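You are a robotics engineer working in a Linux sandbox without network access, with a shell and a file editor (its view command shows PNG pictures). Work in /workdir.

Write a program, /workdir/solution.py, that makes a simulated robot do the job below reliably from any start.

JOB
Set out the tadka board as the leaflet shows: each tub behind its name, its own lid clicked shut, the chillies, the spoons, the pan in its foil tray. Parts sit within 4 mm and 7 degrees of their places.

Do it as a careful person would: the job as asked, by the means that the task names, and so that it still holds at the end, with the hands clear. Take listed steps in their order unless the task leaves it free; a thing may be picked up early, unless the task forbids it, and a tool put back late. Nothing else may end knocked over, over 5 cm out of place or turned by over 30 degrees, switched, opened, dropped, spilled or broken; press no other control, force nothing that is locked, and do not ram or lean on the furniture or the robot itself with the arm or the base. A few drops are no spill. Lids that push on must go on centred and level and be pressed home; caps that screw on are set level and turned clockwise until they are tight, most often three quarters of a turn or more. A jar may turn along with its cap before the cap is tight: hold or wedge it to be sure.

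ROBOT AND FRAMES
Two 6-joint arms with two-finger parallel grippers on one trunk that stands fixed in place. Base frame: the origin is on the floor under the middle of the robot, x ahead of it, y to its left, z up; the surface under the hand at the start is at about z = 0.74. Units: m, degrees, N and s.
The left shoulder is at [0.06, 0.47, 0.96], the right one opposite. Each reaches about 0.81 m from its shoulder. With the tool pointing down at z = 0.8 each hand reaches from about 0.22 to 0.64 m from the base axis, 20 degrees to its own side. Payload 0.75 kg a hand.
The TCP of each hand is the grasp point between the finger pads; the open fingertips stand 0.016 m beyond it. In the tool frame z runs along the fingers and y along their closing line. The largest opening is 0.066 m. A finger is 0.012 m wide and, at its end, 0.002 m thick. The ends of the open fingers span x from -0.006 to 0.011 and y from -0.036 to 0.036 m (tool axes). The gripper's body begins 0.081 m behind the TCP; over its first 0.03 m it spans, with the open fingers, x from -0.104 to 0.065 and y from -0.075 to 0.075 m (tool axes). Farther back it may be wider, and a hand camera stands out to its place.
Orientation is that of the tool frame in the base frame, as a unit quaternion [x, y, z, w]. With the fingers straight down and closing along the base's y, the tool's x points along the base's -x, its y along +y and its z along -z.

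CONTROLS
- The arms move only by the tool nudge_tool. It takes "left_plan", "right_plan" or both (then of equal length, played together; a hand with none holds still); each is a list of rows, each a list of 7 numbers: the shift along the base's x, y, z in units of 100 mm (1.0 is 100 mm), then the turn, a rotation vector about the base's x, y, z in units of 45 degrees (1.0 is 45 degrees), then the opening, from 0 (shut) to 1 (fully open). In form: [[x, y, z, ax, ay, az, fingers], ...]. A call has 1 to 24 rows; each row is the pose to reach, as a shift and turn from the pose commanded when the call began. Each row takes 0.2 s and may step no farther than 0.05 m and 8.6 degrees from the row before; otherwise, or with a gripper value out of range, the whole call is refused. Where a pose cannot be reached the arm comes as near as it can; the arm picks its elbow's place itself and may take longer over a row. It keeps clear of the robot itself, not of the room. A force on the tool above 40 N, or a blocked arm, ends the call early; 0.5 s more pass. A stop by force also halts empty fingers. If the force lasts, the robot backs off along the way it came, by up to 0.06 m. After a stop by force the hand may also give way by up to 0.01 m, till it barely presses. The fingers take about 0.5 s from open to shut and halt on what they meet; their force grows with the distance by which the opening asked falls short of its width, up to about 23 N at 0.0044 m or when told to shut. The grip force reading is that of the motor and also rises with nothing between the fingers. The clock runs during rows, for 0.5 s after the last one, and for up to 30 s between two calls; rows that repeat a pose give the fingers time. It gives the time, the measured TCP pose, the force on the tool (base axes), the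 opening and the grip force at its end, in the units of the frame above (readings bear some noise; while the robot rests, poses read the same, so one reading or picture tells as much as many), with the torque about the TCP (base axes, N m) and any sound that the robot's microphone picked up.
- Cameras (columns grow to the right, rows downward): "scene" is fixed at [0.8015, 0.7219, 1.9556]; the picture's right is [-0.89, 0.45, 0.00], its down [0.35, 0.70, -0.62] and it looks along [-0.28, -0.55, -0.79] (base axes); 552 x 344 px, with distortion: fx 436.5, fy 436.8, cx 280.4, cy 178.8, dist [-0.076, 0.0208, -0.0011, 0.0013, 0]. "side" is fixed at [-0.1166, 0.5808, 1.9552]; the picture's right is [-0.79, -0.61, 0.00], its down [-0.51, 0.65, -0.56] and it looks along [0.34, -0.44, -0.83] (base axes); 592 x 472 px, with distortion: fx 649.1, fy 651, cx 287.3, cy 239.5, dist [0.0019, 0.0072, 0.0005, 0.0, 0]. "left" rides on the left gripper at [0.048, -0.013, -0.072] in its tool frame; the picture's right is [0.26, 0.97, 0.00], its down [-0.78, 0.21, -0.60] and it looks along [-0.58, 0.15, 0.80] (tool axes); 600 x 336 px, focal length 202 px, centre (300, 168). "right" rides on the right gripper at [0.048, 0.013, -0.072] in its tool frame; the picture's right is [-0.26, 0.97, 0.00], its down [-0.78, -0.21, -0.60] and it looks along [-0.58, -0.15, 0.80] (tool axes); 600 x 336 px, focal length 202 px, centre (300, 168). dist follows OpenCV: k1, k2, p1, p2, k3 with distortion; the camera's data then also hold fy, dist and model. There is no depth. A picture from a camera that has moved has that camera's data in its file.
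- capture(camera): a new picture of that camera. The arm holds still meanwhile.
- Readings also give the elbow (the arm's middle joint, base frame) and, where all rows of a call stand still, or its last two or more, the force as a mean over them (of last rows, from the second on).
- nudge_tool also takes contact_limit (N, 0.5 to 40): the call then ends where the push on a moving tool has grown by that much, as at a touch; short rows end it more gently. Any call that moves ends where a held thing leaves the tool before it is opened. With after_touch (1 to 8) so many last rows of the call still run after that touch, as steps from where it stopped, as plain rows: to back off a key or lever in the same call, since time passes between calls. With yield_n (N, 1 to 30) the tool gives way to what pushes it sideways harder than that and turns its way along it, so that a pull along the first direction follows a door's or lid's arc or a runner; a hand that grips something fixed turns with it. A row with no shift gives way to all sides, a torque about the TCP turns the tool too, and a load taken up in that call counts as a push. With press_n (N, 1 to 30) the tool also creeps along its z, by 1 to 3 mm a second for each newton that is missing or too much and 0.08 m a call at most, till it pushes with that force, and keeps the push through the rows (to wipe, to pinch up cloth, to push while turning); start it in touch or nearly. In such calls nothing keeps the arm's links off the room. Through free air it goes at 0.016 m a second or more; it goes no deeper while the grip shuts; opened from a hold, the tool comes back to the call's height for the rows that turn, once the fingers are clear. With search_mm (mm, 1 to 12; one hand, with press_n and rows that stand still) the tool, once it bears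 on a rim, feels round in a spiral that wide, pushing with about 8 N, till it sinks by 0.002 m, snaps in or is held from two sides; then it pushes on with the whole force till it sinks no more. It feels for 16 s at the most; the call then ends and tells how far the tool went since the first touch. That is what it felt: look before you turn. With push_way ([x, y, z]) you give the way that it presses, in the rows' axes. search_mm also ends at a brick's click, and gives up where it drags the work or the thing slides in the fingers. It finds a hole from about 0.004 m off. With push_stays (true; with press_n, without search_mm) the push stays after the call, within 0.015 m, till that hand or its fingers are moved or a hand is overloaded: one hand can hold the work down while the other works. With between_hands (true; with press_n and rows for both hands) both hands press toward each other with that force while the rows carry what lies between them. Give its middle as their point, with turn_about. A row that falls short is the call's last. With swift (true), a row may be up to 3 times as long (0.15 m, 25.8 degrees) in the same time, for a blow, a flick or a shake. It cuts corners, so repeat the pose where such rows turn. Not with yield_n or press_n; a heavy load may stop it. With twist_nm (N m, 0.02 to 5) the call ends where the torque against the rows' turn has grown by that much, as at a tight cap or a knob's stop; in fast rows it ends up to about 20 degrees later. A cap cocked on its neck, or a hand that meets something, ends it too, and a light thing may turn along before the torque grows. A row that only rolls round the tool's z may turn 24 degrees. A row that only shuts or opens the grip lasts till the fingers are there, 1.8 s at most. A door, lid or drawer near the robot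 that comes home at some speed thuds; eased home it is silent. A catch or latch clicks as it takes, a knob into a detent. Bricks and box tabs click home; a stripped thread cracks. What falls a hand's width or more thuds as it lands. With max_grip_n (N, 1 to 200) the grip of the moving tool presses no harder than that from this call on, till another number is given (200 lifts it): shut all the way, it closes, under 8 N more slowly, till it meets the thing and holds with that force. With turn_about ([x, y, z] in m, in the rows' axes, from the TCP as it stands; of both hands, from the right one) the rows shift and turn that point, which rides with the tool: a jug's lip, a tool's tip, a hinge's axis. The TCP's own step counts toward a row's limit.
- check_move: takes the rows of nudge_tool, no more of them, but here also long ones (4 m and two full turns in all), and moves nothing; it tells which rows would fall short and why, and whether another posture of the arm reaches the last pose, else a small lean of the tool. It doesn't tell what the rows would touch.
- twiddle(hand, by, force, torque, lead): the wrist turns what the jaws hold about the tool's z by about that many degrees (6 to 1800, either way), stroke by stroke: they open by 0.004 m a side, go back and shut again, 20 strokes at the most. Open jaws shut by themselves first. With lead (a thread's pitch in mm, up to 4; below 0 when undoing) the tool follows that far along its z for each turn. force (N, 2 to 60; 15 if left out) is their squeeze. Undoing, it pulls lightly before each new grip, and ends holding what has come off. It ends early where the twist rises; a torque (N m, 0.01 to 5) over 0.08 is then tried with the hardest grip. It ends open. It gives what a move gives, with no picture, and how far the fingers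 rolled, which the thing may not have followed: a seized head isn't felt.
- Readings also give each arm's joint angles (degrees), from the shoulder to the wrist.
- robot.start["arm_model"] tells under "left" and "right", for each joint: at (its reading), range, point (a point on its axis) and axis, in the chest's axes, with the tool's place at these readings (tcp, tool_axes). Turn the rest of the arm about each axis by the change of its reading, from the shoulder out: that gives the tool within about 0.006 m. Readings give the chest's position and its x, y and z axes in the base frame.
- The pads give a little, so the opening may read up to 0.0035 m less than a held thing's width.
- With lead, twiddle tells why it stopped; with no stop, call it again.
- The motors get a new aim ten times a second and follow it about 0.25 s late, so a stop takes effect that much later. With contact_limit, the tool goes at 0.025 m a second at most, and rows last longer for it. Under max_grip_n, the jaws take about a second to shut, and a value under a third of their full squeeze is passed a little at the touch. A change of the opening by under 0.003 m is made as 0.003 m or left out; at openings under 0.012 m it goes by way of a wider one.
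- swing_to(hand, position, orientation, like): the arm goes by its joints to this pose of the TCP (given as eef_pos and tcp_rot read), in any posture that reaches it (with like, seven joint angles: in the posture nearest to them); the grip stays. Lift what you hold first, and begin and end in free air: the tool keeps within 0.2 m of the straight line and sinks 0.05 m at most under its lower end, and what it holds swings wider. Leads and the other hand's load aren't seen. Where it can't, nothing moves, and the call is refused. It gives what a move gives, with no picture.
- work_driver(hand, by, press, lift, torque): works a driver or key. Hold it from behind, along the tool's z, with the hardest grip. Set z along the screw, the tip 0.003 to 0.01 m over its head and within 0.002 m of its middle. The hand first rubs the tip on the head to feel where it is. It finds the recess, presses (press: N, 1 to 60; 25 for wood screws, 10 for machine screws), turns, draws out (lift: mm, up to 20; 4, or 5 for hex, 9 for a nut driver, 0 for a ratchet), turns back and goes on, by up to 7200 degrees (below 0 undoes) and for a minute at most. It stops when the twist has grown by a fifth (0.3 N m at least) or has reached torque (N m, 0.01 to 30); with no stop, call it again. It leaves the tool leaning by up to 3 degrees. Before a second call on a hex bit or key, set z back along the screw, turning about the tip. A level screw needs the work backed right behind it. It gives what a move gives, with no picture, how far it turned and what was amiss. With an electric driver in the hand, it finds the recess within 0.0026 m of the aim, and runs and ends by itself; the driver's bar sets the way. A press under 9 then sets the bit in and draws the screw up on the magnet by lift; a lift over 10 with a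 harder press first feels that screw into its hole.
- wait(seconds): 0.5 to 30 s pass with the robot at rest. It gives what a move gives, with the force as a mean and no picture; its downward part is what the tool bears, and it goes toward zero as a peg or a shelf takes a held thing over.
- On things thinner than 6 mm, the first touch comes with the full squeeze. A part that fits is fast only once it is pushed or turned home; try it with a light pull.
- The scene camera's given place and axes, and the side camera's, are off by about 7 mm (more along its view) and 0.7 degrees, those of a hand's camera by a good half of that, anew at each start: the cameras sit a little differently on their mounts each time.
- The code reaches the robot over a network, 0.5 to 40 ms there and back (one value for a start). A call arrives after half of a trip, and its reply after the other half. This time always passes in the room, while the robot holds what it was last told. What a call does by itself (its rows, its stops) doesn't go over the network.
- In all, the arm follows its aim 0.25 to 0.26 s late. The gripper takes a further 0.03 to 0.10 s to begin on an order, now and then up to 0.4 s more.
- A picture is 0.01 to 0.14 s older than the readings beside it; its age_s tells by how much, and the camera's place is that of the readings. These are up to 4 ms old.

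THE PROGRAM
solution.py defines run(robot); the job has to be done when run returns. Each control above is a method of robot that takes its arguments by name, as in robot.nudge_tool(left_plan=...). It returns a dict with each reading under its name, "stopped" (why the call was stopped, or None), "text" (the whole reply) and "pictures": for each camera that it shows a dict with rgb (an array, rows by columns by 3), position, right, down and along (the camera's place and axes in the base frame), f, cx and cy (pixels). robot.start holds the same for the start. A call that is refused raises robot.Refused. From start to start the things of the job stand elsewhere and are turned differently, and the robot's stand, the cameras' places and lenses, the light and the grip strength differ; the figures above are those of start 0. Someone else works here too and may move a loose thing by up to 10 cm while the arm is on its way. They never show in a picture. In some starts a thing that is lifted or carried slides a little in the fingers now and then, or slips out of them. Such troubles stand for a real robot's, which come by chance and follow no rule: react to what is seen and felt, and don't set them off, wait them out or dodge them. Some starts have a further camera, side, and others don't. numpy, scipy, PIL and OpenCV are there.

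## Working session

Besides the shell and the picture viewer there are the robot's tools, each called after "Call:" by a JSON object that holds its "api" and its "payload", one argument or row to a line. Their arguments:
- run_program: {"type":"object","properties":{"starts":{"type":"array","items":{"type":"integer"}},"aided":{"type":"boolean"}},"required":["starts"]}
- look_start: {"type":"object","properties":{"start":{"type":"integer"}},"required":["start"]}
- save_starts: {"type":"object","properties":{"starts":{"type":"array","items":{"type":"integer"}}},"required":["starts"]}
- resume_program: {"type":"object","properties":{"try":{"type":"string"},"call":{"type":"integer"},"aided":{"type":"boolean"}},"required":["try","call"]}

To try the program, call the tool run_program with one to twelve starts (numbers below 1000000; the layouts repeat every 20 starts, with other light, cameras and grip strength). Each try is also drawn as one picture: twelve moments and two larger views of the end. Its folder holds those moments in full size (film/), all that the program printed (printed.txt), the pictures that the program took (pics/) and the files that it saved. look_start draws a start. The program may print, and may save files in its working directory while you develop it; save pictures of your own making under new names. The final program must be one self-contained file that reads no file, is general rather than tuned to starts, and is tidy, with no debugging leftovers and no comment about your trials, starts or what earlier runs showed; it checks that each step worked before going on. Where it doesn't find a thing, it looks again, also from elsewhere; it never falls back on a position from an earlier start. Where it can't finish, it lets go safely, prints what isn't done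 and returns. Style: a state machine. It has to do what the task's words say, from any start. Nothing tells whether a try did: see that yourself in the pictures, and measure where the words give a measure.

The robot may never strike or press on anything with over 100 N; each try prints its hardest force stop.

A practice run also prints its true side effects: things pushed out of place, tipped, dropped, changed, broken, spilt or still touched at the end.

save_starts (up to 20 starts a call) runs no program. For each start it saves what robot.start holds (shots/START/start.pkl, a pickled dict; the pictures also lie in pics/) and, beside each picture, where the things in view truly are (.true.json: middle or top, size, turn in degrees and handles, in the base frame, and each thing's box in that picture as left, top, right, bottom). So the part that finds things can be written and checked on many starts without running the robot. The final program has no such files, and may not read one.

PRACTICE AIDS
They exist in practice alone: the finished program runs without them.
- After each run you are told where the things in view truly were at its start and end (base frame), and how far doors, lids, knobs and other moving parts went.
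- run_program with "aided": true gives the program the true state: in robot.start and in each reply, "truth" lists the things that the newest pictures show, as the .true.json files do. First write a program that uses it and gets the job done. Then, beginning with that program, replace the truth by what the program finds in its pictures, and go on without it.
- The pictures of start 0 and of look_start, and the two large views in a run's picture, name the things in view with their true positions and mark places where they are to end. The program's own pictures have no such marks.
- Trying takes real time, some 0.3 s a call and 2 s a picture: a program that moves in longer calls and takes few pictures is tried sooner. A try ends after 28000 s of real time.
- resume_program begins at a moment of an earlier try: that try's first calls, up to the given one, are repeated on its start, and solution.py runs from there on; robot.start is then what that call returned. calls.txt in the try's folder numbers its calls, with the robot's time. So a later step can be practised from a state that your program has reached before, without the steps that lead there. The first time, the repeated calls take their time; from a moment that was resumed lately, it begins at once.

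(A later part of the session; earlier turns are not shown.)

Call:
{"api": "resume_program", "payload": {
  "try": "015_start41",
  "call": 215,
  "aided": true
}}

```text
start 41: the program ran to its end; ended at 505 s after 127 calls; force stops 0; side effects: td drip broken; td drip is still touched; picture: runs/044_start41/film.png
truly, at the start (base frame, m): tadka board middle [0.483, 0.03, 0.771], turned -87.0 degrees; ghee tub middle [0.607, -0.195, 0.773], turned -90.0 degrees; hing tub middle [0.527, -0.195, 0.773], turned -90.0 degrees; cumin tub middle [0.607, -0.355, 0.773], turned -90.0 degrees; mustard tub middle [0.527, -0.275, 0.773], turned -90.0 degrees; garlic tub middle [0.539, -0.364, 0.773], turned 158.0 degrees; turmeric tub middle [0.596, -0.288, 0.773], turned 118.0 degrees; large ghee spoon middle [0.609, 0.313, 0.818], turned -92.0 degrees; medium cumin spoon middle [0.61, 0.417, 0.811], turned -92.0 degrees; small hing spoon middle [0.606, 0.366, 0.806], turned -92.0 degrees; foil drip tray middle [0.505, 0.426, 0.762], turned -92.0 degrees; black tadka pan middle [0.377, 0.386, 0.77], turned -84.0 degrees; whole chilli middle [0.433, 0.294, 0.755], turned -101.0 degrees; whole chilli middle [0.485, 0.291, 0.755], turned -92.0 degrees; whole chilli middle [0.538, 0.289, 0.755], turned -83.0 degrees; yellow lid middle [0.367, -0.275, 0.755], turned 90.0 degrees
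truly, at the end (base frame, m): tadka board middle [0.408, 0.003, 0.771], turned -90.0 degrees; ghee tub middle [0.607, -0.195, 0.773], turned -90.0 degrees; hing tub middle [0.527, -0.195, 0.773], turned -90.0 degrees; cumin tub middle [0.422, -0.034, 0.776], turned -94.0 degrees; mustard tub middle [0.527, -0.275, 0.773], turned -90.0 degrees; garlic tub middle [0.539, -0.364, 0.773], turned 157.0 degrees; turmeric tub middle [0.613, -0.263, 0.773], turned 119.0 degrees; large ghee spoon middle [0.609, 0.313, 0.818], turned -92.0 degrees; medium cumin spoon middle [0.61, 0.417, 0.811], turned -92.0 degrees; small hing spoon middle [0.605, 0.366, 0.806], turned -92.0 degrees; foil drip tray middle [0.346, 0.074, 0.796], turned -138.0 degrees; black tadka pan middle [0.377, 0.386, 0.77], turned -84.0 degrees; whole chilli middle [0.46, 0.035, 0.774], turned 0.0 degrees; whole chilli middle [0.485, 0.291, 0.755], turned -92.0 degrees; whole chilli middle [0.538, 0.289, 0.755], turned -83.0 degrees; yellow lid middle [0.367, -0.275, 0.755], turned 90.0 degrees
```

```bash
cd /workdir/dev; ./lg.sh 044
```

```text
  left head -15->-60 lean 10 off 0mm 45d cpu 1.0
  refit foil tray p3 ok 0.87/292 change r[-0. -0.  0.] s[-1.3  0.2  0.7] 
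GRASP foil tray #6 t360
  nip 4.2/0.0 4.5/0.0 3.0/0.1 2.7/2.3 2.7/0.6 2.7/3.2
  w 2.7 g 2.8
  TRIAL 6 7 7 0.6 -10 g6.5
    [-7.2 0.1 24.1 | -5,2 30/5] [-7.8 -0.6 7.4 | -6,1 14/5] [-0.7 -0.4 7.5 | 1,1 15/6] [-1.0 -0.9 6.3 | -0,0 11/4] [-0.5 -0.9 6.4 | -0,-1 10/3] [-1.3 0.5 0.4 | 0,-0 7/7]
  TRIAL 6 7 7 0.3 -6 g30.0
    [5.1 -22.1 13.5 | 7,-21 16/6] [-7.7 0.1 23.9 | -5,1 34/9] [-7.2 -0.1 6.3 | -4,0 16/9] [0.1 -1.4 6.5 | 3,-0 17/9] [-1.6 -1.3 5.0 | -0,-1 8/6] [-2.0 -0.3 8.0 | -0,-1 7/8] [-1.8 0.5 2.4 | 0,-0 8/7]
  TRIAL 6 7 7 0.6 -10 g29.8
    [3.8 -22.0 12.8 | 7,-22 17/7] [-6.9 -0.2 22.9 | -4,0 34/10] [-7.7 0.9 8.7 | -5,1 20/10] [0.3 -0.3 7.5 | 3,-0 18/9] [-0.7 -0.1 7.1 | 1,-1 11/7] [-1.6 0.7 9.3 | 1,-2 7/8] [-2.8 1.2 4.1 | -0,0 7/7]
  TRIAL 8 8 7 0.6 -10 g29.9
    [4.4 -22.3 12.0 | 7,-22 16/7] [-7.5 -0.1 23.3 | -4,0 35/10] [-8.0 -1.5 5.6 | -5,-1 18/11] [-0.0 -0.5 5.4 | 3,-1 17/10] [-1.4 -0.6 4.9 | 1,-1 9/7] [-1.8 0.2 7.7 | 1,-2 7/8] [-1.7 0.4 3.6 | 1,-1 7/7]
  TRIAL 5 7 7 0.4 -10 g30.4
    [5.1 -22.9 11.7 | 7,-23 16/7] [-6.6 -0.6 23.0 | -3,-0 34/10] [-7.1 -0.5 7.8 | -4,0 19/10] [1.2 1.3 10.9 | 5,1 22/10] [1.0 1.0 12.5 | 3,-1 18/6] [-0.5 0.8 12.9 | 2,-1 11/7] [-0.5 1.6 6.6 | 2,-1 13/2]
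  TRIAL 6 7 7 0.6 -14 g29.7
    [5.1 -22.3 13.8 | 7,-23 19/2] [-7.5 -0.2 24.5 | -5,-1 37/7] [-7.2 0.5 8.2 | -4,0 20/7] [2.7 1.0 8.5 | 6,1 20/7] [2.1 1.5 10.5 | 4,-0 16/2] [0.9 2.2 13.4 | 3,-1 11/8] [-2.9 3.0 6.7 | -1,2 12/1]
  TRIAL 6 7 7 1.0 -10 g30.2
    [4.6 -22.6 13.4 | 7,-23 19/0] [-7.2 -0.7 24.3 | -4,-1 37/7] [-7.4 -0.2 7.1 | -5,-1 20/7] [3.0 -1.1 7.1 | 6,-1 19/7] [3.0 -1.0 8.6 | 5,-1 15/0] [2.3 0.2 10.7 | 4,-1 13/4] [1.2 1.6 5.6 | 3,-1 14/2]
  TRIAL 6 7 7 0.3 -10 g29.9
    [4.1 -22.0 12.6 | 7,-22 19/2] [-6.5 0.3 24.1 | -3,-0 37/7] [-6.3 0.1 6.9 | -3,-0 20/7] [1.5 0.9 9.0 | 5,1 22/7] [4.2 0.3 9.4 | 7,0 16/1] [2.4 2.4 11.4 | 5,3 11/7] [2.2 3.9 7.3 | 4,4 10/5]
real 161s
```

```bash
cd /workdir; python3 - <<'EOF'
import re
s=open('exp/x7.py').read()
a=s.index('TRIALS='); b=s.index('def _set_down')
s=s[:a]+'TRIALS=[(5.5,7,6,.5,1),(5.5,7,6,.5,1),(5.5,7,6,.5,1),(5.5,7,6,.5,-1)]\n'+s[b:]
a=s.index("        go(tool(0,0,h),stride=.01"); b=s.index("        _log('  TRIAL'")
s=s[:a]+'''        go(tool(end,0,h),stride=.01,free=False,push=pull*nw); out+=[at(),'\\n    ']
        side=np.cross(UP,nw)
        for e in (1,2,0,-1,-2,0):
            go(shifted(tool(end,0,h),side*e*MM),stride=.004,free=False,push=pull*nw); out+=[at()]
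        go(tool(1,0,1),stride=.007,free=False,push=.3*pull*nw); out+=[at()]
'''+s[b:]
s=s.replace("return '[%.1f %.1f %.1f | %s]'%(e@near,e@np.cross(UP,near),e[2],_ft(s,nb))","return '[%.1f %.1f %.1f g%.0f| %s]'%(e@near,e@np.cross(UP,near),e[2],arm.grip,_ft(s,nb))")
s=s.replace("    for k,(depth","    arm.set_opening(arm.opening,max_grip_n=5); _log('  cap',arm.width/MM,arm.grip)\n    for k,(depth")
open('exp/x7.py','w').write(s)
EOF
python3 dev/build.py dev/trace.py exp/res.py exp/x7.py
```

```text
(no output)
```

Call:
{"api": "resume_program", "payload": {
  "try": "015_start41",
  "call": 215,
  "aided": true
}}

```text
start 41: the program ran to its end; ended at 469 s after 106 calls; force stops 0; side effects: td drip is still touched; picture: runs/045_start41/film.png
truly, at the start (base frame, m): tadka board middle [0.483, 0.03, 0.771], turned -87.0 degrees; ghee tub middle [0.607, -0.195, 0.773], turned -90.0 degrees; hing tub middle [0.527, -0.195, 0.773], turned -90.0 degrees; cumin tub middle [0.607, -0.355, 0.773], turned -90.0 degrees; mustard tub middle [0.527, -0.275, 0.773], turned -90.0 degrees; garlic tub middle [0.539, -0.364, 0.773], turned 158.0 degrees; turmeric tub middle [0.596, -0.288, 0.773], turned 118.0 degrees; large ghee spoon middle [0.609, 0.313, 0.818], turned -92.0 degrees; medium cumin spoon middle [0.61, 0.417, 0.811], turned -92.0 degrees; small hing spoon middle [0.606, 0.366, 0.806], turned -92.0 degrees; foil drip tray middle [0.505, 0.426, 0.762], turned -92.0 degrees; black tadka pan middle [0.377, 0.386, 0.77], turned -84.0 degrees; whole chilli middle [0.433, 0.294, 0.755], turned -101.0 degrees; whole chilli middle [0.485, 0.291, 0.755], turned -92.0 degrees; whole chilli middle [0.538, 0.289, 0.755], turned -83.0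 degrees; yellow lid middle [0.367, -0.275, 0.755], turned 90.0 degrees
truly, at the end (base frame, m): tadka board middle [0.408, 0.003, 0.771], turned -90.0 degrees; ghee tub middle [0.607, -0.195, 0.773], turned -90.0 degrees; hing tub middle [0.527, -0.195, 0.773], turned -90.0 degrees; cumin tub middle [0.422, -0.034, 0.776], turned -94.0 degrees; mustard tub middle [0.527, -0.275, 0.773], turned -90.0 degrees; garlic tub middle [0.539, -0.364, 0.773], turned 157.0 degrees; turmeric tub middle [0.613, -0.263, 0.773], turned 119.0 degrees; large ghee spoon middle [0.609, 0.313, 0.818], turned -92.0 degrees; medium cumin spoon middle [0.61, 0.417, 0.811], turned -92.0 degrees; small hing spoon middle [0.605, 0.366, 0.806], turned -92.0 degrees; foil drip tray middle [0.346, 0.074, 0.796], turned -139.0 degrees; black tadka pan middle [0.377, 0.386, 0.77], turned -84.0 degrees; whole chilli middle [0.46, 0.035, 0.774], turned 0.0 degrees; whole chilli middle [0.485, 0.291, 0.755], turned -92.0 degrees; whole chilli middle [0.538, 0.289, 0.755], turned -83.0 degrees; yellow lid middle [0.367, -0.275, 0.755], turned 90.0 degrees
```

```bash
cd /workdir/dev; ./lg.sh 045
```

```text
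  left head -15->-60 lean 10 off 0mm 45d cpu 1.0
  refit foil tray p3 ok 0.84/294 change r[-0. -0. -0.] s[-1.4  0.2  0.6] 
GRASP foil tray #6 t360
  nip 4.2/0.1 4.5/0.3 3.0/0.4 3.9/0.1 2.7/1.1 3.3/0.1 2.7/1.1 3.0/0.1 3.3/0.0 2.7/0.1 3.6/0.2 3.0/0.2 2.7/1.9
  w 3.0 g 2.7
  cap 3.3 3.4
  TRIAL 5.5 7 6 0.5 1 g2.0
    [-6.0 -0.2 24.5 g3| -4,3 27/2] [-5.6 -0.8 8.4 g3| -3,1 13/4] [-0.1 -1.7 8.2 g2| 1,-1 15/6] [-1.2 -0.8 6.2 g2| 0,-0 11/3] 
     [-0.9 -0.2 7.3 g2| 0,-0 11/2] [-1.1 1.0 6.7 g3| 0,-0 11/2] [-1.0 -0.1 5.5 g2| 0,-0 11/2] [-0.6 -1.4 6.2 g1| 1,-1 11/2] [-0.3 -1.9 6.5 g2| 1,-1 11/2] [0.1 -1.5 7.5 g2| 2,-2 12/3] [-2.1 0.2 -0.7 g2| -0,-1 7/6]
  TRIAL 5.5 7 6 0.5 1 g2.0
    [4.1 -22.8 13.8 g3| 6,-23 16/7] [-7.2 -0.4 24.4 g3| -5,-0 34/7] [-6.4 -0.4 8.3 g4| -5,-0 17/7] [1.6 -0.4 8.1 g3| 3,-1 17/7] [1.6 0.1 6.8 g2| 3,-1 13/1] 
     [1.9 0.6 7.2 g2| 3,-1 13/1] [1.5 1.6 8.3 g2| 3,0 13/2] [2.0 -0.7 7.3 g3| 3,-1 12/1] [1.9 -1.8 7.7 g2| 3,-1 13/2] [1.8 -1.9 7.9 g3| 3,-1 13/2] [1.7 -1.4 8.3 g3| 4,-2 12/3] [-1.0 0.6 2.8 g2| 0,-0 11/2]
  TRIAL 5.5 7 6 0.5 1 g2.3
    [4.4 -21.8 15.5 g3| 6,-22 18/5] [-5.4 -0.3 24.5 g3| -3,-0 34/4] [-5.4 1.0 8.4 g3| -4,1 18/4] [2.8 0.9 8.5 g3| 5,0 18/4] [3.5 1.4 7.3 g2| 5,1 13/2] 
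     [3.6 2.7 9.8 g3| 6,2 14/4] [3.3 4.2 10.1 g3| 5,4 14/4] [3.4 2.1 8.1 g3| 5,2 12/4] [2.3 0.6 7.2 g2| 4,-0 13/2] [3.3 -0.8 7.4 g2| 5,0 13/2] [2.9 1.0 9.0 g3| 5,1 13/3] [0.1 2.0 1.2 g2| 2,1 12/2]
  TRIAL 5.5 7 6 0.5 -1 g2.0
    [4.7 -21.4 13.5 g3| 6,-22 20/5] [-6.1 0.7 24.6 g3| -4,0 37/3] [-6.8 0.1 8.1 g4| -5,-0 21/3] [2.2 0.8 9.9 g2| 5,1 23/3] [2.7 -0.6 7.3 g2| 4,-0 14/4] 
     [2.7 0.9 8.8 g3| 5,1 14/6] [2.6 2.4 8.0 g3| 4,2 13/6] [2.1 -0.2 6.6 g3| 4,-0 12/5] [2.0 -1.3 6.7 g2| 3,-1 13/4] [1.9 -2.2 6.8 g2| 3,-2 14/4] [2.4 -0.4 8.3 g3| 4,-0 14/5] [0.8 0.9 2.2 g2| 2,0 12/1]
real 124s
```

```bash
cd /workdir/dev; cat > g6.py <<'EOF'
from util import *
import collections
for d in sorted(glob.glob('../runs/0*')):
    if not os.path.exists(d+'/log.pkl'): continue
    try: L=pickle.load(open(d+'/log.pkl','rb'))
    except Exception as e: print(d,e); continue
    B=None; seq=[]; crushed=False
    for k,(n,a,r) in enumerate(L):
        B=truth_of(r,'board') or B; t=truth_of(r,'foil')
        if not t or not B: continue
        c=rot_z(-B['yaw']*DEG)@(np.array(t['centre'])-B['centre'])/MM-[-71.5,-60.2,0]; z=round(t['centre'][2]*1000-765)
        if norm(c[:2])<5 and z<=3:
            e=(round(t['yaw']-B['yaw']),)
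            if not seq or seq[-1][1]!=e: seq.append((k,e))
            size=t.get('size')
    if seq: print(os.path.basename(d),size,' '.join(f'{k}:{e[0]}' for k,e in seq)[:300])
EOF
python3 g6.py; python3 - <<'EOF'
import json,glob
f=sorted(glob.glob('/workdir/shots/0/*scene*.true.json')+glob.glob('/workdir/shots/0/pics/*scene*.true.json'))[0]
j=json.load(open(f)); j=j if isinstance(j,list) else j.get('things',j)
for t in j:
    if 'foil' in t['name'] or 'board' in t['name'] or 'pan' in t['name']: print(t)
EOF
```

```text
024_start41 [0.122, 0.122, 0.027] 86:165 88:166 103:168 114:32 138:31 154:252 155:253 156:255 157:256 206:-15 208:-14 209:-13
025_start41 [0.122, 0.122, 0.027] 26:260 27:259 54:125 55:131 56:126 57:132 58:131 59:129 60:124 77:125 131:216 149:213 166:84 168:85 169:74 170:78 187:77 200:68 201:77 202:67 203:69 204:74 205:75 221:77 234:-60 235:-49 236:-60 237:-57 238:-56 264:-53 265:-48 266:-60 267:-47 268:-59 269:-53 287:-55 297:-58 298:-52 299:-63 300:-53 30
031_start41 [0.122, 0.122, 0.027] 137:125 138:126 139:121 140:126 141:118 142:121 170:122
032_start41 [0.122, 0.122, 0.027] 424:-90 425:-89 427:268 447:-91 448:-89 449:-87 450:-85 453:-82 471:268 490:266 503:267 504:266 528:267 529:266
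036_start41 [0.122, 0.122, 0.027] 90:-60 94:-61
037_start41 [0.122, 0.122, 0.027] 93:-40
039_start41 [0.122, 0.122, 0.027] 0:-61
040_start41 [0.122, 0.122, 0.027] 0:-61 11:-60 19:-59 25:-58 74:-57
041_start41 [0.122, 0.122, 0.027] 0:-61 6:-60 15:-56 74:-57 84:-56 93:-57
042_start41 [0.122, 0.122, 0.027] 136:-39 195:-38 197:-37 203:-35 227:234
{'name': 'tadka board', 'centre': [0.444, -0.033, 0.771], 'size': [0.29, 0.26, 0.062], 'yaw': -92.0, 'tilt': 0, 'foot_top_z': [0.74, 0.802], 'box': [220, 159, 327, 254]}
{'name': 'foil drip tray', 'centre': [0.455, 0.338, 0.762], 'size': [0.122, 0.122, 0.027], 'yaw': -85.0, 'tilt': 0, 'foot_top_z': [0.749, 0.776], 'box': [304, 276, 347, 319]}
{'name': 'black tadka pan', 'centre': [0.333, 0.282, 0.77], 'size': [0.201, 0.106, 0.043], 'yaw': -77.0, 'tilt': 0, 'foot_top_z': [0.749, 0.792], 'handles': [[0.346, 0.226, 0.784]], 'box': [327, 236, 382, 292]}
```

```bash
cd /workdir; python3 - <<'EOF'
import re
s=open('exp/x7.py').read()
a=s.index('TRIALS='); b=s.index('def _set_down')
s=s[:a]+'TRIALS=[(7,7,6,.5,1,-39),(8,7,6,.5,1,-39),(9,7,6,.5,1,-59)]\n'+s[b:]
s=s.replace("for k,(depth,pitch,d0,pull,end)","for k,(depth,pitch,d0,pull,end,want)")
s=s.replace("        s.see_held()\n","        s.see_held()\n        s.transfer.target=s.transfer.target@pose(rotation=rot_z(wrap((want-_T(s,'foil')['yaw']+_T(s,'board')['yaw'])*DEG)))\n")
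s=s.replace("        if k:\n","        if 0:\n")
s=s.replace("'g%.1f'%arm.grip)","'yaw',_T(s,'foil')['yaw']-_T(s,'board')['yaw'])")
s=s.replace("        go(tool(0,0,26),stride=.007,free=False)\n","        go(tool(0,0,26),stride=.007,free=False); go(tool(0,0,40))\n")
open('exp/x7.py','w').write(s)
EOF
python3 dev/build.py dev/trace.py exp/res.py exp/x7.py
```

```text
(no output)
```

Call:
{"api": "resume_program", "payload": {
  "try": "015_start41",
  "call": 215,
  "aided": true
}}

```text
start 41: the program ran to its end; ended at 430 s after 74 calls; force stops 0; side effects: td drip is still touched; picture: runs/046_start41/film.png
truly, at the start (base frame, m): tadka board middle [0.483, 0.03, 0.771], turned -87.0 degrees; ghee tub middle [0.607, -0.195, 0.773], turned -90.0 degrees; hing tub middle [0.527, -0.195, 0.773], turned -90.0 degrees; cumin tub middle [0.607, -0.355, 0.773], turned -90.0 degrees; mustard tub middle [0.527, -0.275, 0.773], turned -90.0 degrees; garlic tub middle [0.539, -0.364, 0.773], turned 158.0 degrees; turmeric tub middle [0.596, -0.288, 0.773], turned 118.0 degrees; large ghee spoon middle [0.609, 0.313, 0.818], turned -92.0 degrees; medium cumin spoon middle [0.61, 0.417, 0.811], turned -92.0 degrees; small hing spoon middle [0.606, 0.366, 0.806], turned -92.0 degrees; foil drip tray middle [0.505, 0.426, 0.762], turned -92.0 degrees; black tadka pan middle [0.377, 0.386, 0.77], turned -84.0 degrees; whole chilli middle [0.433, 0.294, 0.755], turned -101.0 degrees; whole chilli middle [0.485, 0.291, 0.755], turned -92.0 degrees; whole chilli middle [0.538, 0.289, 0.755], turned -83.0 degrees; yellow lid middle [0.367, -0.275, 0.755], turned 90.0 degrees
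truly, at the end (base frame, m): tadka board middle [0.408, 0.003, 0.771], turned -90.0 degrees; ghee tub middle [0.607, -0.195, 0.773], turned -90.0 degrees; hing tub middle [0.527, -0.195, 0.773], turned -90.0 degrees; cumin tub middle [0.421, -0.034, 0.776], turned -94.0 degrees; mustard tub middle [0.527, -0.275, 0.773], turned -90.0 degrees; garlic tub middle [0.539, -0.364, 0.773], turned 157.0 degrees; turmeric tub middle [0.613, -0.263, 0.773], turned 119.0 degrees; large ghee spoon middle [0.609, 0.313, 0.818], turned -92.0 degrees; medium cumin spoon middle [0.61, 0.417, 0.811], turned -92.0 degrees; small hing spoon middle [0.605, 0.366, 0.806], turned -92.0 degrees; foil drip tray middle [0.347, 0.072, 0.804], turned -148.0 degrees; black tadka pan middle [0.377, 0.386, 0.77], turned -84.0 degrees; whole chilli middle [0.46, 0.035, 0.774], turned 0.0 degrees; whole chilli middle [0.485, 0.291, 0.755], turned -92.0 degrees; whole chilli middle [0.538, 0.289, 0.755], turned -83.0 degrees; yellow lid middle [0.367, -0.275, 0.755], turned 90.0 degrees
```

```bash
cd /workdir/dev; ./lg.sh 046 | tail -n +4
```

```text
  nip 4.2/0.0 4.2/0.2 3.0/0.9 2.7/2.1 3.0/0.2 2.7/2.8
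  w 2.7 g 3.3
  cap 2.7 3.2
  TRIAL 7 7 6 0.5 1 yaw -36.0
    [-6.4 0.4 25.2 g4| -5,2 31/5] [-6.1 1.1 7.7 g3| -4,2 14/5] [-0.2 -0.3 6.4 g2| 1,0 14/6] [0.4 -0.5 3.9 g6| 1,0 12/7] 
     [0.1 -0.5 4.4 g5| 1,0 12/6] [-0.2 0.5 5.3 g4| 1,0 11/5] [-0.2 0.6 5.0 g5| 1,0 11/5] [-0.2 0.2 5.0 g4| 1,0 11/5] [-0.5 -1.5 6.1 g4| 1,0 11/4] [-0.3 -0.7 5.1 g4| 1,0 11/5] [0.0 0.5 0.8 g5| 1,0 10/8]
  TRIAL 8 7 6 0.5 1 yaw -36.0
    [-6.1 0.9 23.8 g3| -5,5 29/7] [-6.7 0.4 5.9 g4| -5,3 11/7] [-0.9 -0.5 5.2 g3| 1,1 11/7] [-0.8 -0.2 5.5 g4| -0,0 8/5] 
     [-1.1 0.1 5.9 g4| -0,0 7/5] [-1.5 1.4 5.7 g4| -0,0 7/6] [-1.4 1.0 5.4 g4| -0,0 6/6] [-1.2 -0.4 5.2 g3| 1,1 6/6] [-1.1 -2.2 5.3 g3| 0,1 6/6] [-1.2 -1.2 5.8 g3| 1,1 6/6] [-0.2 1.9 2.2 g5| 1,1 8/7]
  TRIAL 9 7 6 0.5 1 yaw -57.0
    [-6.5 -0.3 23.7 g3| -4,2 28/7] [-7.0 0.8 5.7 g3| -5,3 11/8] [-0.8 0.6 5.5 g4| 1,1 11/8] [-1.4 1.2 6.0 g4| -0,1 7/6] 
     [-1.4 1.5 5.9 g3| -0,1 7/6] [-1.6 2.5 5.7 g4| -0,1 7/7] [-1.7 1.1 5.7 g2| -0,1 7/6] [-1.5 0.1 6.1 g3| 0,-0 6/6] [-1.8 -0.5 5.8 g3| -0,0 6/6] [-1.8 -0.5 5.7 g3| -0,0 6/6] [-1.3 0.8 3.4 g3| 0,-0 6/6]
real 87s
```

```bash
cd /workdir/dev; sed -n 1,200p util.py | grep -A6 "^def closeup\|^def vw\|^def sheet\|^def rec" | head -60; cat fo1.py | head -30; cat ../src/25_board.py
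```

```text
def sheet(n,ims,cols):
    H=max(i.shape[0] for i in ims);W=max(i.shape[1] for i in ims)
    ims=[cv2.copyMakeBorder(i,0,H-i.shape[0],0,W-i.shape[1],0) for i in ims]
    while len(ims)%cols: ims.append(np.zeros_like(ims[0]))
    save(n,np.vstack([np.hstack(ims[i:i+cols]) for i in range(0,len(ims),cols)]))
def readq(h,r):
    a=np.radians(r[h+'_joint angles'])[[0,1,3,4,5,6]]
--
def closeup(v,p,size,px=400,gamma=.8,up=UP):
    """a virtual camera aimed at p; returns the picture and a function that projects into it"""
    p=np.array(p,float); z=unit(p-v.eye); x=unit(np.cross(z,up)); y=np.cross(z,x); f=px*norm(p-v.eye)/size; R=np.array([x,y,z]).T
    g=(np.stack(np.meshgrid(np.arange(px),np.arange(px)),-1)-px/2)/f; P=v.eye+np.concatenate([g,np.ones((px,px,1))],-1)@R.T
    im=(255*(v.sample(v.rgb,v.project(P),cv2.INTER_CUBIC,cv2.BORDER_CONSTANT).clip(0,255)/255)**gamma).astype(np.uint8)
    def proj(Q): l=(np.asarray(Q)-v.eye)@R; return l[...,:2]/l[...,2:]*f+px/2
    return im,proj
--
def rec(run):
    """calibrated views of a traced run, numbered from 1 as in log.txt"""
    if run not in _CAP: _CAP[run]=(pickle.load(open(f'/workdir/runs/{run}/rec.pkl','rb')),pickle.load(open(f'/workdir/runs/{run}/log.pkl','rb')),[f for f in sorted(glob.glob(f'/workdir/runs/{run}/pics/*.png'),key=lambda f:int(os.path.basename(f).split('_')[0])) if not os.path.basename(f).startswith('000_')])
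    return _CAP[run]
def vw(run,n,cal=None):
    R,L,F=rec(run); r=R[n-1]; p=dict(L[r['call']][2]['pictures'][r['hand']]); p['rgb']=cv2.imread(F[n-1-len(R)])[...,::-1].copy()
    v=View(p,r['camera'] if cal is None else cal.camera(r['hand'],r['q']),r['hand'],r['q']); v.tool=r['tool'] if cal is None else cal.tool(r['hand'],r['q']); v.r=r; v.n=n; v.width=r['width']; cover_fingers(v,v.tool,r['width']); return v
def snap(run,k):
    import io,zlib,lib
    S=pickle.load(open(f'/workdir/runs/{run}/snap.pkl','rb')); s=S[k]
    U=type('U',(pickle.Unpickler,),{'persistent_load':lambda s,p: None if p=='@robot' else p[1] if isinstance(p,tuple) else getattr(lib,p)})
from util import *
ims=[]
for run,ns in (('015_start41',(63,64,65)),('017_start41',(3,4,5))):
  R,L,F=rec(run); base=R[ns[0]-1]['taken']; th=Foil()
  for n in ns:
    r=R[n-1]; v=vw(run,n); tool=r['tool']; t=truth_of(L[r['call']][2],'foil'); tip=apply(tool,FINGERTIP); axes=np.kron(np.eye(2),tool[:3,:3])
    if n==ns[0]: lee=spread([0,0,2*DEG],[1*MM,1*MM,.3*MM]); sw=range(-15,16,3)
    else: lee=axes@spread(np.array([.4,.4,1.5])*DEG,np.array([1.5,.5,2])*MM)@axes.T; sw=range(-9,10,3)
    fits=[fit_outline([v],th.shape,spun(tool@base,s*DEG,tip),lee,tip) for s in sw]
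    f=max(fits,key=lambda f:f.merit)
    print(n,' '.join(f'{s}:{wrap(yaw_of(f.place)-yaw_of(tool@base))/DEG:.0f}/{f.merit:.0f}' for s,f in zip(sw,fits)),'|',(tool[:3,:3].T@(apply(f.place,th.middle)-t['centre'])/MM).round(1),f'{f.share:.2f}')
    im=canvas(v,1.1,.9); o=th.shape(apply(inverse(f.place),v.eye)).placed(f.place); o=o[v.sees(o.points)]; dots(im,v.project(o.points),1.1,(255,0,0)); ims.append(upright(im))
sheet('p',[ims[k] for k in (0,3,1,4)],2)


# ----------------------------------------------------------------------------------------------
# The board. Its frame lies in the middle of its top face, x to its right and y to its back.
# ----------------------------------------------------------------------------------------------
TABLE = 0.74
MAT_TOP = 0.749
BOARD_TOP = 0.766
WELLS = {"yellow": (0.038, 0.092), "green": (0.110, 0.092), "red": (0.038, 0.012),
         "black": (0.110, 0.012), "white": (0.038, -0.068), "blue": (0.110, -0.068)}
SPICES = {"yellow": "ghee", "green": "hing", "red": "cumin",
          "black": "mustard", "white": "garlic", "blue": "turmeric"}
WELL_RADIUS = 0.0224
HOLE_DEPTH = 0.0138
RECESS, RECESS_RADIUS = (-0.073, -0.060), 0.063
FOIL_SEAT = (-0.0714, -0.0602)
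GROOVES, GROOVE_Y = (-0.113, -0.073, -0.033), 0.052
TRAY_TOP, TRAY_FLOOR = 0.0062, 0.002
SLOTS, SLOT_Y = (-0.1191, -0.0711, -0.0311), 0.114
RAIL_TOP, SLOT_FLOOR = 0.036, 0.002
RAIL = Solid(pose([-0.0731, 0.1139, 0]), (0.1244, 0.0219, RAIL_TOP))


def make_board_outline():
    outline = Outline().rectangle(-0.145, 0.145, -0.13, 0.13, 0, 7 * MM)
    for x, y in WELLS.values():
        outline.arc((x, y, 0), WELL_RADIUS, 30, FALLS)
        outline.rectangle(x - 0.0282, x + 0.0282, y - 0.04, y - 0.0267, 0, 4.5 * MM, RISES)
    outline.arc((*RECESS, 0), RECESS_RADIUS, 60, FALLS)
    outline.rectangle(-0.1354, -0.0108, 0.011, 0.093, TRAY_TOP, 6 * MM, RISES)
    for x in GROOVES:
        outline.rectangle(x - 0.013, x + 0.0128, GROOVE_Y - 0.0352, GROOVE_Y + 0.0352, TRAY_TOP, 6 * MM, FALLS)
    outline.rectangle(-0.1353, -0.0109, 0.103, 0.1248, RAIL_TOP, 4 * MM)
    for x in SLOTS:
        outline.rectangle(x - 0.0073, x + 0.0073, SLOT_Y - 0.0019, SLOT_Y + 0.0019, RAIL_TOP, 2.4 * MM, FALLS)
    return outline


BOARD_OUTLINE = make_board_outline()


def board_shape(eye):
    return BOARD_OUTLINE[~RAIL.hides(eye, BOARD_OUTLINE.points, -0.3 * MM)]
```

```bash
cd /workdir/dev; cat > g7.py <<'EOF'
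from util import *
run='046_start41'; R,L,F=rec(run); ims=[]
for n in (1,2,4):
    v=vw(run,n); t=truth_of(L[v.r['call']][2],'foil'); print(n,t['centre'],t['yaw'],v.eye)
    p=t['centre'] if n<4 else apply(v.r['board'],(-.073,-.06,0))
    ims.append(closeup(v,p,0.17,600,.9)[0])
R,L,F=rec('040_start41'); v=vw('040_start41',1); t=truth_of(L[v.r['call']][2],'foil'); ims.append(closeup(v,t['centre'],0.17,600,.9)[0])
sheet('p',ims,2)
EOF
python3 g7.py
```

```text
1 [0.505, 0.426, 0.762] -92.0 [0.41 0.52 0.92]
2 [0.505, 0.426, 0.762] -92.0 [0.41 0.33 0.92]
4 [0.348, 0.074, 0.8] -139.0 [0.24 0.08 0.88]
```

View /workdir/view/p.png

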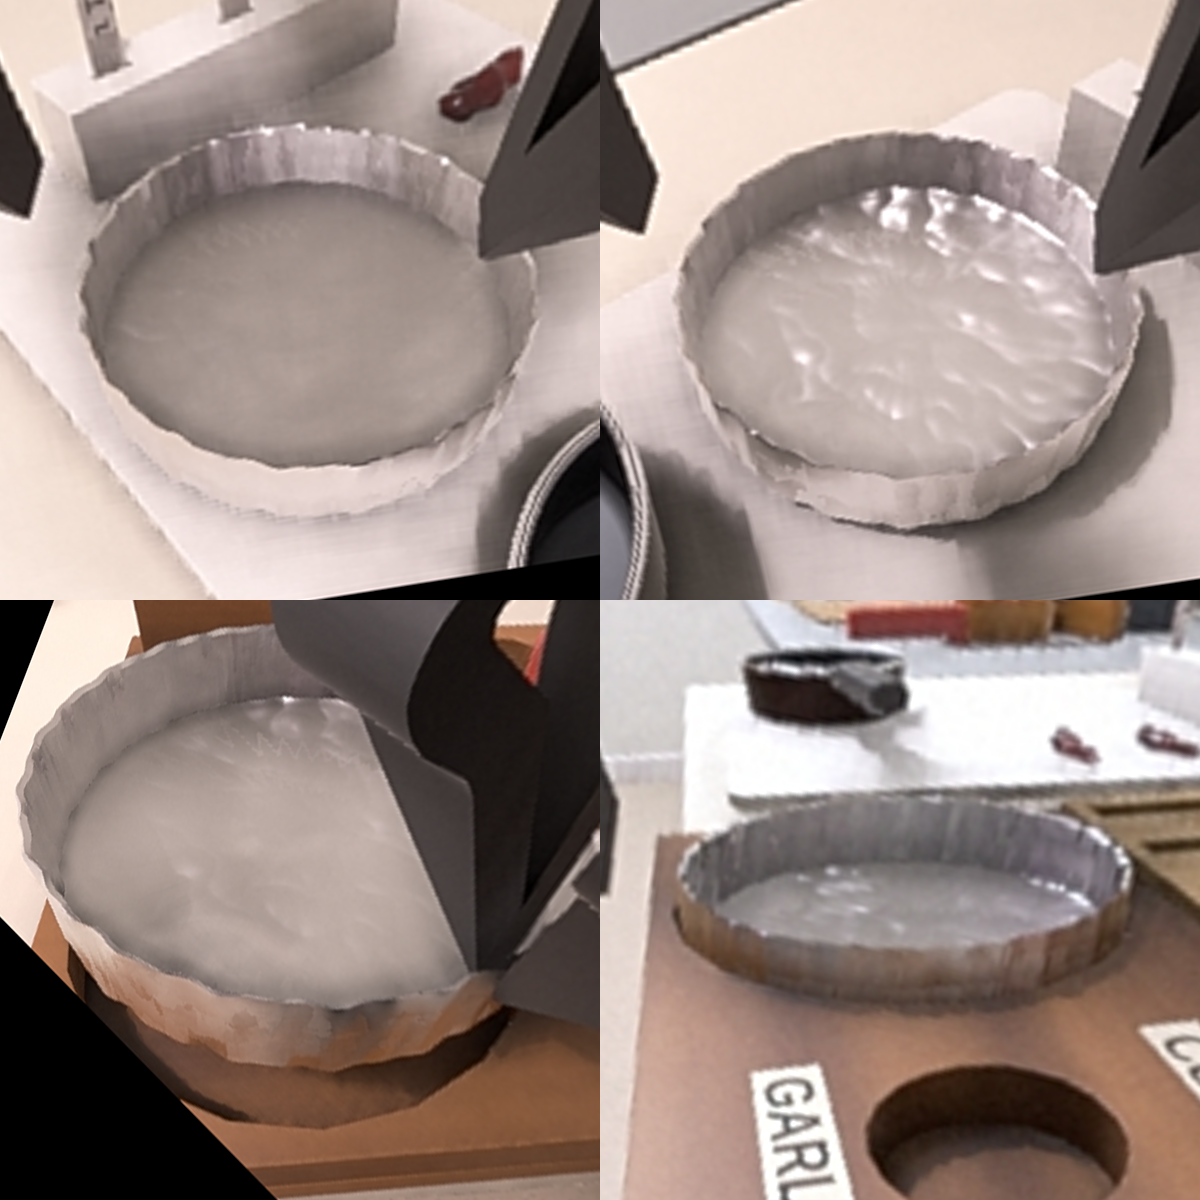

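```bash
cd /workdir; cat > exp/x8.py <<'EOF'
def _probe(s):
    arm=s.arms[0]; out=[]
    s.transfer=None
    s.look_at(apply(s.scene.board.place,(-.073,-.06,0)),-50*DEG,.16); s.look_at(apply(s.scene.board.place,(-.073,-.06,0)),-20*DEG,.16)
    B=s.scene.board.place
    def tool(x,y,z): return pinch(apply(B,np.array([x-73,y-60,z])*MM),-54*DEG,0)
    s.travel(arm,tool(0,0,50)); arm.set_opening(0,rows=2,max_grip_n=10)
    arm.move(tool(0,0,10)); arm.settle(tool(0,0,5))
    for z in (-2,-6,-10,-13,-16): arm.move(tool(0,0,z),free=z>-11); _log('  z',z,(apply(inverse(B)@arm.tool,FINGERTIP)/MM).round(1))
    R=inverse(B)[:3,:3]@tool(0,0,0)[:3,:3]; corners=np.array([[x,y,0] for x in(-6.1,5.5) for y in(-2.7,2.7)])@R.T
    for b in np.radians(np.arange(0,360,5)):
        n=bearings(b); r=62.7-(corners@n).max()
        arm.move(tool(*((r-6)*n[:2]),-4),stride=.02)
        arm.move(tool(*((r-.5)*n[:2]),-4),stride=.004,free=False,push=1.3*B[:3,:3]@n)
        p=apply(inverse(B)@arm.tool,FINGERTIP)/MM+[73,60,0]; t=[t for t in arm.reply['truth'] if 'board' in t['name']][0]
        out.append((b/DEG,*p,*t['centre'][:2],t['yaw']))
    arm.move(tool(0,0,-4),tool(0,0,50))
    pickle.dump((out,R),open('probe.pkl','wb'))
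    return State.END
Job.choose=_probe
EOF
python3 dev/build.py dev/trace.py exp/res.py exp/x8.py
```

```text
(no output)
```

Call:
{"api": "resume_program", "payload": {
  "try": "015_start41",
  "call": 215,
  "aided": true
}}

```text
start 41: the program ran to its end; ended at 506 s after 158 calls; force stops 0; side effects: none; picture: runs/047_start41/film.png
truly, at the start (base frame, m): tadka board middle [0.483, 0.03, 0.771], turned -87.0 degrees; ghee tub middle [0.607, -0.195, 0.773], turned -90.0 degrees; hing tub middle [0.527, -0.195, 0.773], turned -90.0 degrees; cumin tub middle [0.607, -0.355, 0.773], turned -90.0 degrees; mustard tub middle [0.527, -0.275, 0.773], turned -90.0 degrees; garlic tub middle [0.539, -0.364, 0.773], turned 158.0 degrees; turmeric tub middle [0.596, -0.288, 0.773], turned 118.0 degrees; large ghee spoon middle [0.609, 0.313, 0.818], turned -92.0 degrees; medium cumin spoon middle [0.61, 0.417, 0.811], turned -92.0 degrees; small hing spoon middle [0.606, 0.366, 0.806], turned -92.0 degrees; foil drip tray middle [0.505, 0.426, 0.762], turned -92.0 degrees; black tadka pan middle [0.377, 0.386, 0.77], turned -84.0 degrees; whole chilli middle [0.433, 0.294, 0.755], turned -101.0 degrees; whole chilli middle [0.485, 0.291, 0.755], turned -92.0 degrees; whole chilli middle [0.538, 0.289, 0.755], turned -83.0 degrees; yellow lid middle [0.367, -0.275, 0.755], turned 90.0 degrees
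truly, at the end (base frame, m): tadka board middle [0.407, 0.005, 0.771], turned -90.0 degrees; ghee tub middle [0.607, -0.195, 0.773], turned -90.0 degrees; hing tub middle [0.527, -0.195, 0.773], turned -90.0 degrees; cumin tub middle [0.42, -0.032, 0.776], turned -94.0 degrees; mustard tub middle [0.527, -0.275, 0.773], turned -90.0 degrees; garlic tub middle [0.539, -0.364, 0.773], turned 157.0 degrees; turmeric tub middle [0.613, -0.263, 0.773], turned 119.0 degrees; large ghee spoon middle [0.609, 0.313, 0.818], turned -92.0 degrees; medium cumin spoon middle [0.61, 0.417, 0.811], turned -92.0 degrees; small hing spoon middle [0.605, 0.366, 0.806], turned -92.0 degrees; foil drip tray middle [0.505, 0.426, 0.762], turned -92.0 degrees; black tadka pan middle [0.377, 0.386, 0.77], turned -84.0 degrees; whole chilli middle [0.459, 0.037, 0.774], turned 0.0 degrees; whole chilli middle [0.485, 0.291, 0.755], turned -92.0 degrees; whole chilli middle [0.538, 0.289, 0.755], turned -83.0 degrees; yellow lid middle [0.367, -0.275, 0.755], turned 90.0 degrees
Not done: ghee tub, hing tub, mustard tub, garlic tub, turmeric tub, yellow lid, green lid, black lid, white lid, blue lid, left chilli, middle chilli, medium spoon, small spoon, large spoon, foil tray, pan
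```

```bash
cd /workdir/dev; ./lg.sh 047; cat > g8.py <<'EOF'
from util import *
import sys
out,R=pickle.load(open(glob.glob(f'../runs/{sys.argv[1]}*/probe.pkl')[0],'rb')); out=np.array(out)
corners=np.array([[x,y,0] for x in(-6.1,5.5) for y in(-2.7,2.7)])@R.T
s=[]
for b,x,y,z,bx,by,byaw in out:
    P=corners[:,:2]+[x,y]; r=np.hypot(*P.T); k=r.argmax()
    s.append('%d:%.1f(%d z%.0f)'%(b,r[k],math.atan2(P[k,1],P[k,0])/DEG%360,z)+('' if (bx,by)==tuple(out[max(0,int(b/5)-1),4:6]) else f'B{bx},{by}'))
print(' '.join(s))
EOF
python3 g8.py 047
```

```text
  z -2 [-72.2 -59.1  -2.4]
  z -6 [-73.9 -60.   -7. ]
  z -10 [-73.6 -59.9 -11.5]
  z -13 [-73.  -60.2 -12.3]
  z -16 [-72.5 -59.5 -13.4]
real 134s
0:63.2(358 z-3) 5:63.0(3 z-3) 10:63.3(7 z-3) 14:64.4(11 z-1) 20:65.9(17 z1) 25:65.4(21 z1) 29:65.2(27 z1) 35:60.9(31 z-3) 40:60.9(42 z-3)B0.409,0.003 45:61.8(46 z-1) 50:63.2(52 z-1) 55:66.4(57 z1) 59:67.2(62 z0) 65:67.7(67 z0) 70:66.6(71 z-1) 75:65.4(76 z-1) 80:69.1(81 z1) 85:63.8(84 z-2) 90:63.5(89 z-2) 95:63.6(93 z-2) 100:64.4(98 z-2) 105:65.7(103 z-2) 110:65.5(104 z-1) 115:63.0(109 z-3) 119:61.1(114 z-2) 125:59.8(119 z-3) 130:59.6(135 z-4) 135:59.9(138 z-3) 140:61.1(143 z-3) 145:62.4(148 z-4) 150:63.5(152 z-4) 155:65.7(156 z-5) 160:67.4(159 z-4) 165:65.3(164 z-5) 170:63.9(170 z-4) 175:63.8(174 z-3) 180:63.3(179 z-4) 185:63.3(183 z-4) 190:63.7(188 z-5) 195:64.8(193 z-4) 200:65.2(198 z-5) 205:62.6(202 z-5) 210:60.9(207 z-4) 215:61.1(211 z-4)B0.408,0.004 220:60.9(221 z-4)B0.408,0.005 225:61.3(227 z-4)B0.407,0.005 230:61.5(231 z-5) 234:62.5(237 z-4) 239:63.6(241 z-5) 245:65.8(246 z-5) 250:66.1(251 z-5) 255:65.2(256 z-5) 260:64.4(259 z-5) 265:63.8(264 z-4) 270:63.8(270 z-4) 275:64.0(273 z-4) 280:64.6(277 z-4) 285:65.5(283 z-4) 290:66.4(286 z-5) 295:64.8(291 z-4) 300:62.9(295 z-4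) 305:61.7(299 z-5) 310:61.8(315 z-3) 315:62.0(319 z-3) 320:62.6(323 z-4) 325:63.7(327 z-5) 330:67.5(332 z-3) 335:66.0(335 z-4) 340:64.0(340 z-4) 345:63.2(343 z-2) 350:61.4(347 z-4) 355:60.0(354 z-4)
```

```bash
cd /workdir; cat > exp/x8.py <<'EOF'
def _probe(s):
    out=[]
    for k,flats in ((0,(90,135,180)),(1,(0,45,90))):
      arm=s.arms[k]; s.transfer=Transfer(arm,None,None,None)
      for f in flats:
        B=s.scene.board.place; head=wrap(yaw_of(B)+(f-90)*DEG+(math.pi if k else 0))
        def tool(p,z): return pinch(apply(B,(p+[-73,-60,z])*MM),head,0)
        def at(): return apply(inverse(B)@arm.tool,FINGERTIP)/MM+[73,60,0]
        o=np.zeros(3)
        s.take_turn(arm); s.travel(arm,tool(o,70)); s.look(arm); B=s.scene.board.place
        arm.set_opening(0,rows=2,max_grip_n=10)
        arm.move(tool(o,10)); arm.settle(tool(o,-6))
        arm.move(tool(o,-12),tool(o,-17),stride=.004,free=False); z0=at()[2]; arm.move(tool(o,-6),free=False)
        for b in (f,f+180):
            n=bearings(b*DEG); t=np.cross(UP,n)
            for side,d in ((0,4),(0,8),(-8,6),(8,6),(0,6)):
                r=61-.8-.46*d
                arm.move(tool((r-6)*n+side*t,z0+13.8-d),stride=.02); arm.settle(tool((r-5)*n+side*t,z0+13.8-d),1.2*MM,1*MM,2)
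                arm.move(tool(r*n+side*t,z0+13.8-d),stride=.004,free=False,push=1.1*B[:3,:3]@n)
                p=at(); tb=[t for t in arm.reply['truth'] if 'board' in t['name']][0]
                out.append((k,b,p@n,p@t,z0+13.8-p[2],*tb['centre'][:2]))
                arm.move(tool((r-6)*n+side*t,z0+13.8-d),free=False)
        arm.move(tool(o,-4),tool(o,70)); _log('  floor',k,f,round(z0,1))
        pickle.dump(out,open('probe.pkl','wb'))
    return State.END
Job.choose=_probe
def run(robot,_r=run):
    globals()['print']=lambda *a,**k: None
    _r(robot)
EOF
python3 dev/build.py dev/trace.py exp/res.py exp/x8.py
```

```text
(no output)
```

Call:
{"api": "resume_program", "payload": {
  "try": "015_start41",
  "call": 215,
  "aided": true
}}

```text
start 41: the program ran to its end; ended at 9965 s after 9062 calls; force stops 0; side effects: none; picture: runs/048_start41/film.png
truly, at the start (base frame, m): tadka board middle [0.483, 0.03, 0.771], turned -87.0 degrees; ghee tub middle [0.607, -0.195, 0.773], turned -90.0 degrees; hing tub middle [0.527, -0.195, 0.773], turned -90.0 degrees; cumin tub middle [0.607, -0.355, 0.773], turned -90.0 degrees; mustard tub middle [0.527, -0.275, 0.773], turned -90.0 degrees; garlic tub middle [0.539, -0.364, 0.773], turned 158.0 degrees; turmeric tub middle [0.596, -0.288, 0.773], turned 118.0 degrees; large ghee spoon middle [0.609, 0.313, 0.818], turned -92.0 degrees; medium cumin spoon middle [0.61, 0.417, 0.811], turned -92.0 degrees; small hing spoon middle [0.606, 0.366, 0.806], turned -92.0 degrees; foil drip tray middle [0.505, 0.426, 0.762], turned -92.0 degrees; black tadka pan middle [0.377, 0.386, 0.77], turned -84.0 degrees; whole chilli middle [0.433, 0.294, 0.755], turned -101.0 degrees; whole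 chilli middle [0.485, 0.291, 0.755], turned -92.0 degrees; whole chilli middle [0.538, 0.289, 0.755], turned -83.0 degrees; yellow lid middle [0.367, -0.275, 0.755], turned 90.0 degrees
truly, at the end (base frame, m): tadka board middle [0.408, -0.001, 0.771], turned -89.0 degrees; ghee tub middle [0.607, -0.195, 0.773], turned -90.0 degrees; hing tub middle [0.527, -0.195, 0.773], turned -90.0 degrees; cumin tub middle [0.422, -0.038, 0.776], turned -93.0 degrees; mustard tub middle [0.527, -0.275, 0.773], turned -90.0 degrees; garlic tub middle [0.539, -0.364, 0.773], turned 157.0 degrees; turmeric tub middle [0.613, -0.263, 0.773], turned 119.0 degrees; large ghee spoon middle [0.609, 0.313, 0.818], turned -92.0 degrees; medium cumin spoon middle [0.61, 0.417, 0.811], turned -92.0 degrees; small hing spoon middle [0.605, 0.366, 0.806], turned -92.0 degrees; foil drip tray middle [0.505, 0.426, 0.762], turned -92.0 degrees; black tadka pan middle [0.377, 0.386, 0.77], turned -84.0 degrees; whole chilli middle [0.46, 0.03, 0.774], turned -1.0 degrees; whole chilli middle [0.485, 0.291, 0.755], turned -92.0 degrees; whole chilli middle [0.538, 0.289, 0.755], turned -83.0 degrees; yellow lid middle [0.367, -0.275, 0.755], turned 90.0 degrees
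```

```bash
cd /workdir/dev; ./lg.sh 048 | head -12; cat > g9.py <<'EOF'
from util import *
import sys
out=np.array(pickle.load(open(glob.glob(f'../runs/{sys.argv[1]}*/probe.pkl')[0],'rb')))
for i in range(0,len(out),5):
    o=out[i:i+5]; print(int(o[0,0]),int(o[0,1]),' '.join('%.1f(t%.0f d%.1f)'%(r+.8+.46*d,t,d) for k,b,r,t,d,x,y in o),o[0,5:]*1000,o[-1,5:]*1000)
EOF
python3 g9.py 048
```

```text
  floor 0 90 -13.2
  floor 0 135 -13.2
  floor 0 180 -13.2
RECOVER foil tray #144 t500
  floor 0 90 -13.1
  floor 0 135 -13.2
  floor 0 180 -13.4
RECOVER foil tray #291 t656
  floor 0 90 -13.3
  floor 0 135 -13.1
  floor 0 180 -13.2
RECOVER foil tray #446 t817
0 90 63.6(t3 d3.5) 63.6(t3 d7.1) 63.6(t-4 d6.8) 63.6(t12 d4.4) 63.3(t4 d6.2) [408.  -1.] [408.  -1.]
0 270 64.4(t2 d3.7) 64.6(t1 d8.7) 64.4(t-6 d6.3) 64.5(t10 d5.9) 64.6(t2 d5.7) [408.  -1.] [408.  -1.]
0 135 58.1(t-0 d4.1) 58.2(t-1 d7.3) 57.8(t-8 d5.9) 58.7(t8 d5.2) 58.4(t-0 d6.2) [408.  -1.] [408.  -1.]
0 315 64.7(t-1 d3.3) 65.5(t-3 d7.6) 65.2(t-9 d5.8) 65.5(t7 d5.6) 65.7(t-2 d5.7) [408.  -1.] [408.  -1.]
0 180 62.0(t-2 d3.0) 62.1(t-1 d7.4) 62.0(t-9 d5.8) 61.9(t7 d5.8) 62.0(t-3 d5.2) [408.  -1.] [408.  -1.]
0 360 65.0(t-3 d3.2) 65.2(t-3 d8.1) 65.4(t-13 d4.9) 65.3(t5 d4.9) 64.7(t-4 d3.5) [408.  -1.] [408.  -1.]
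```

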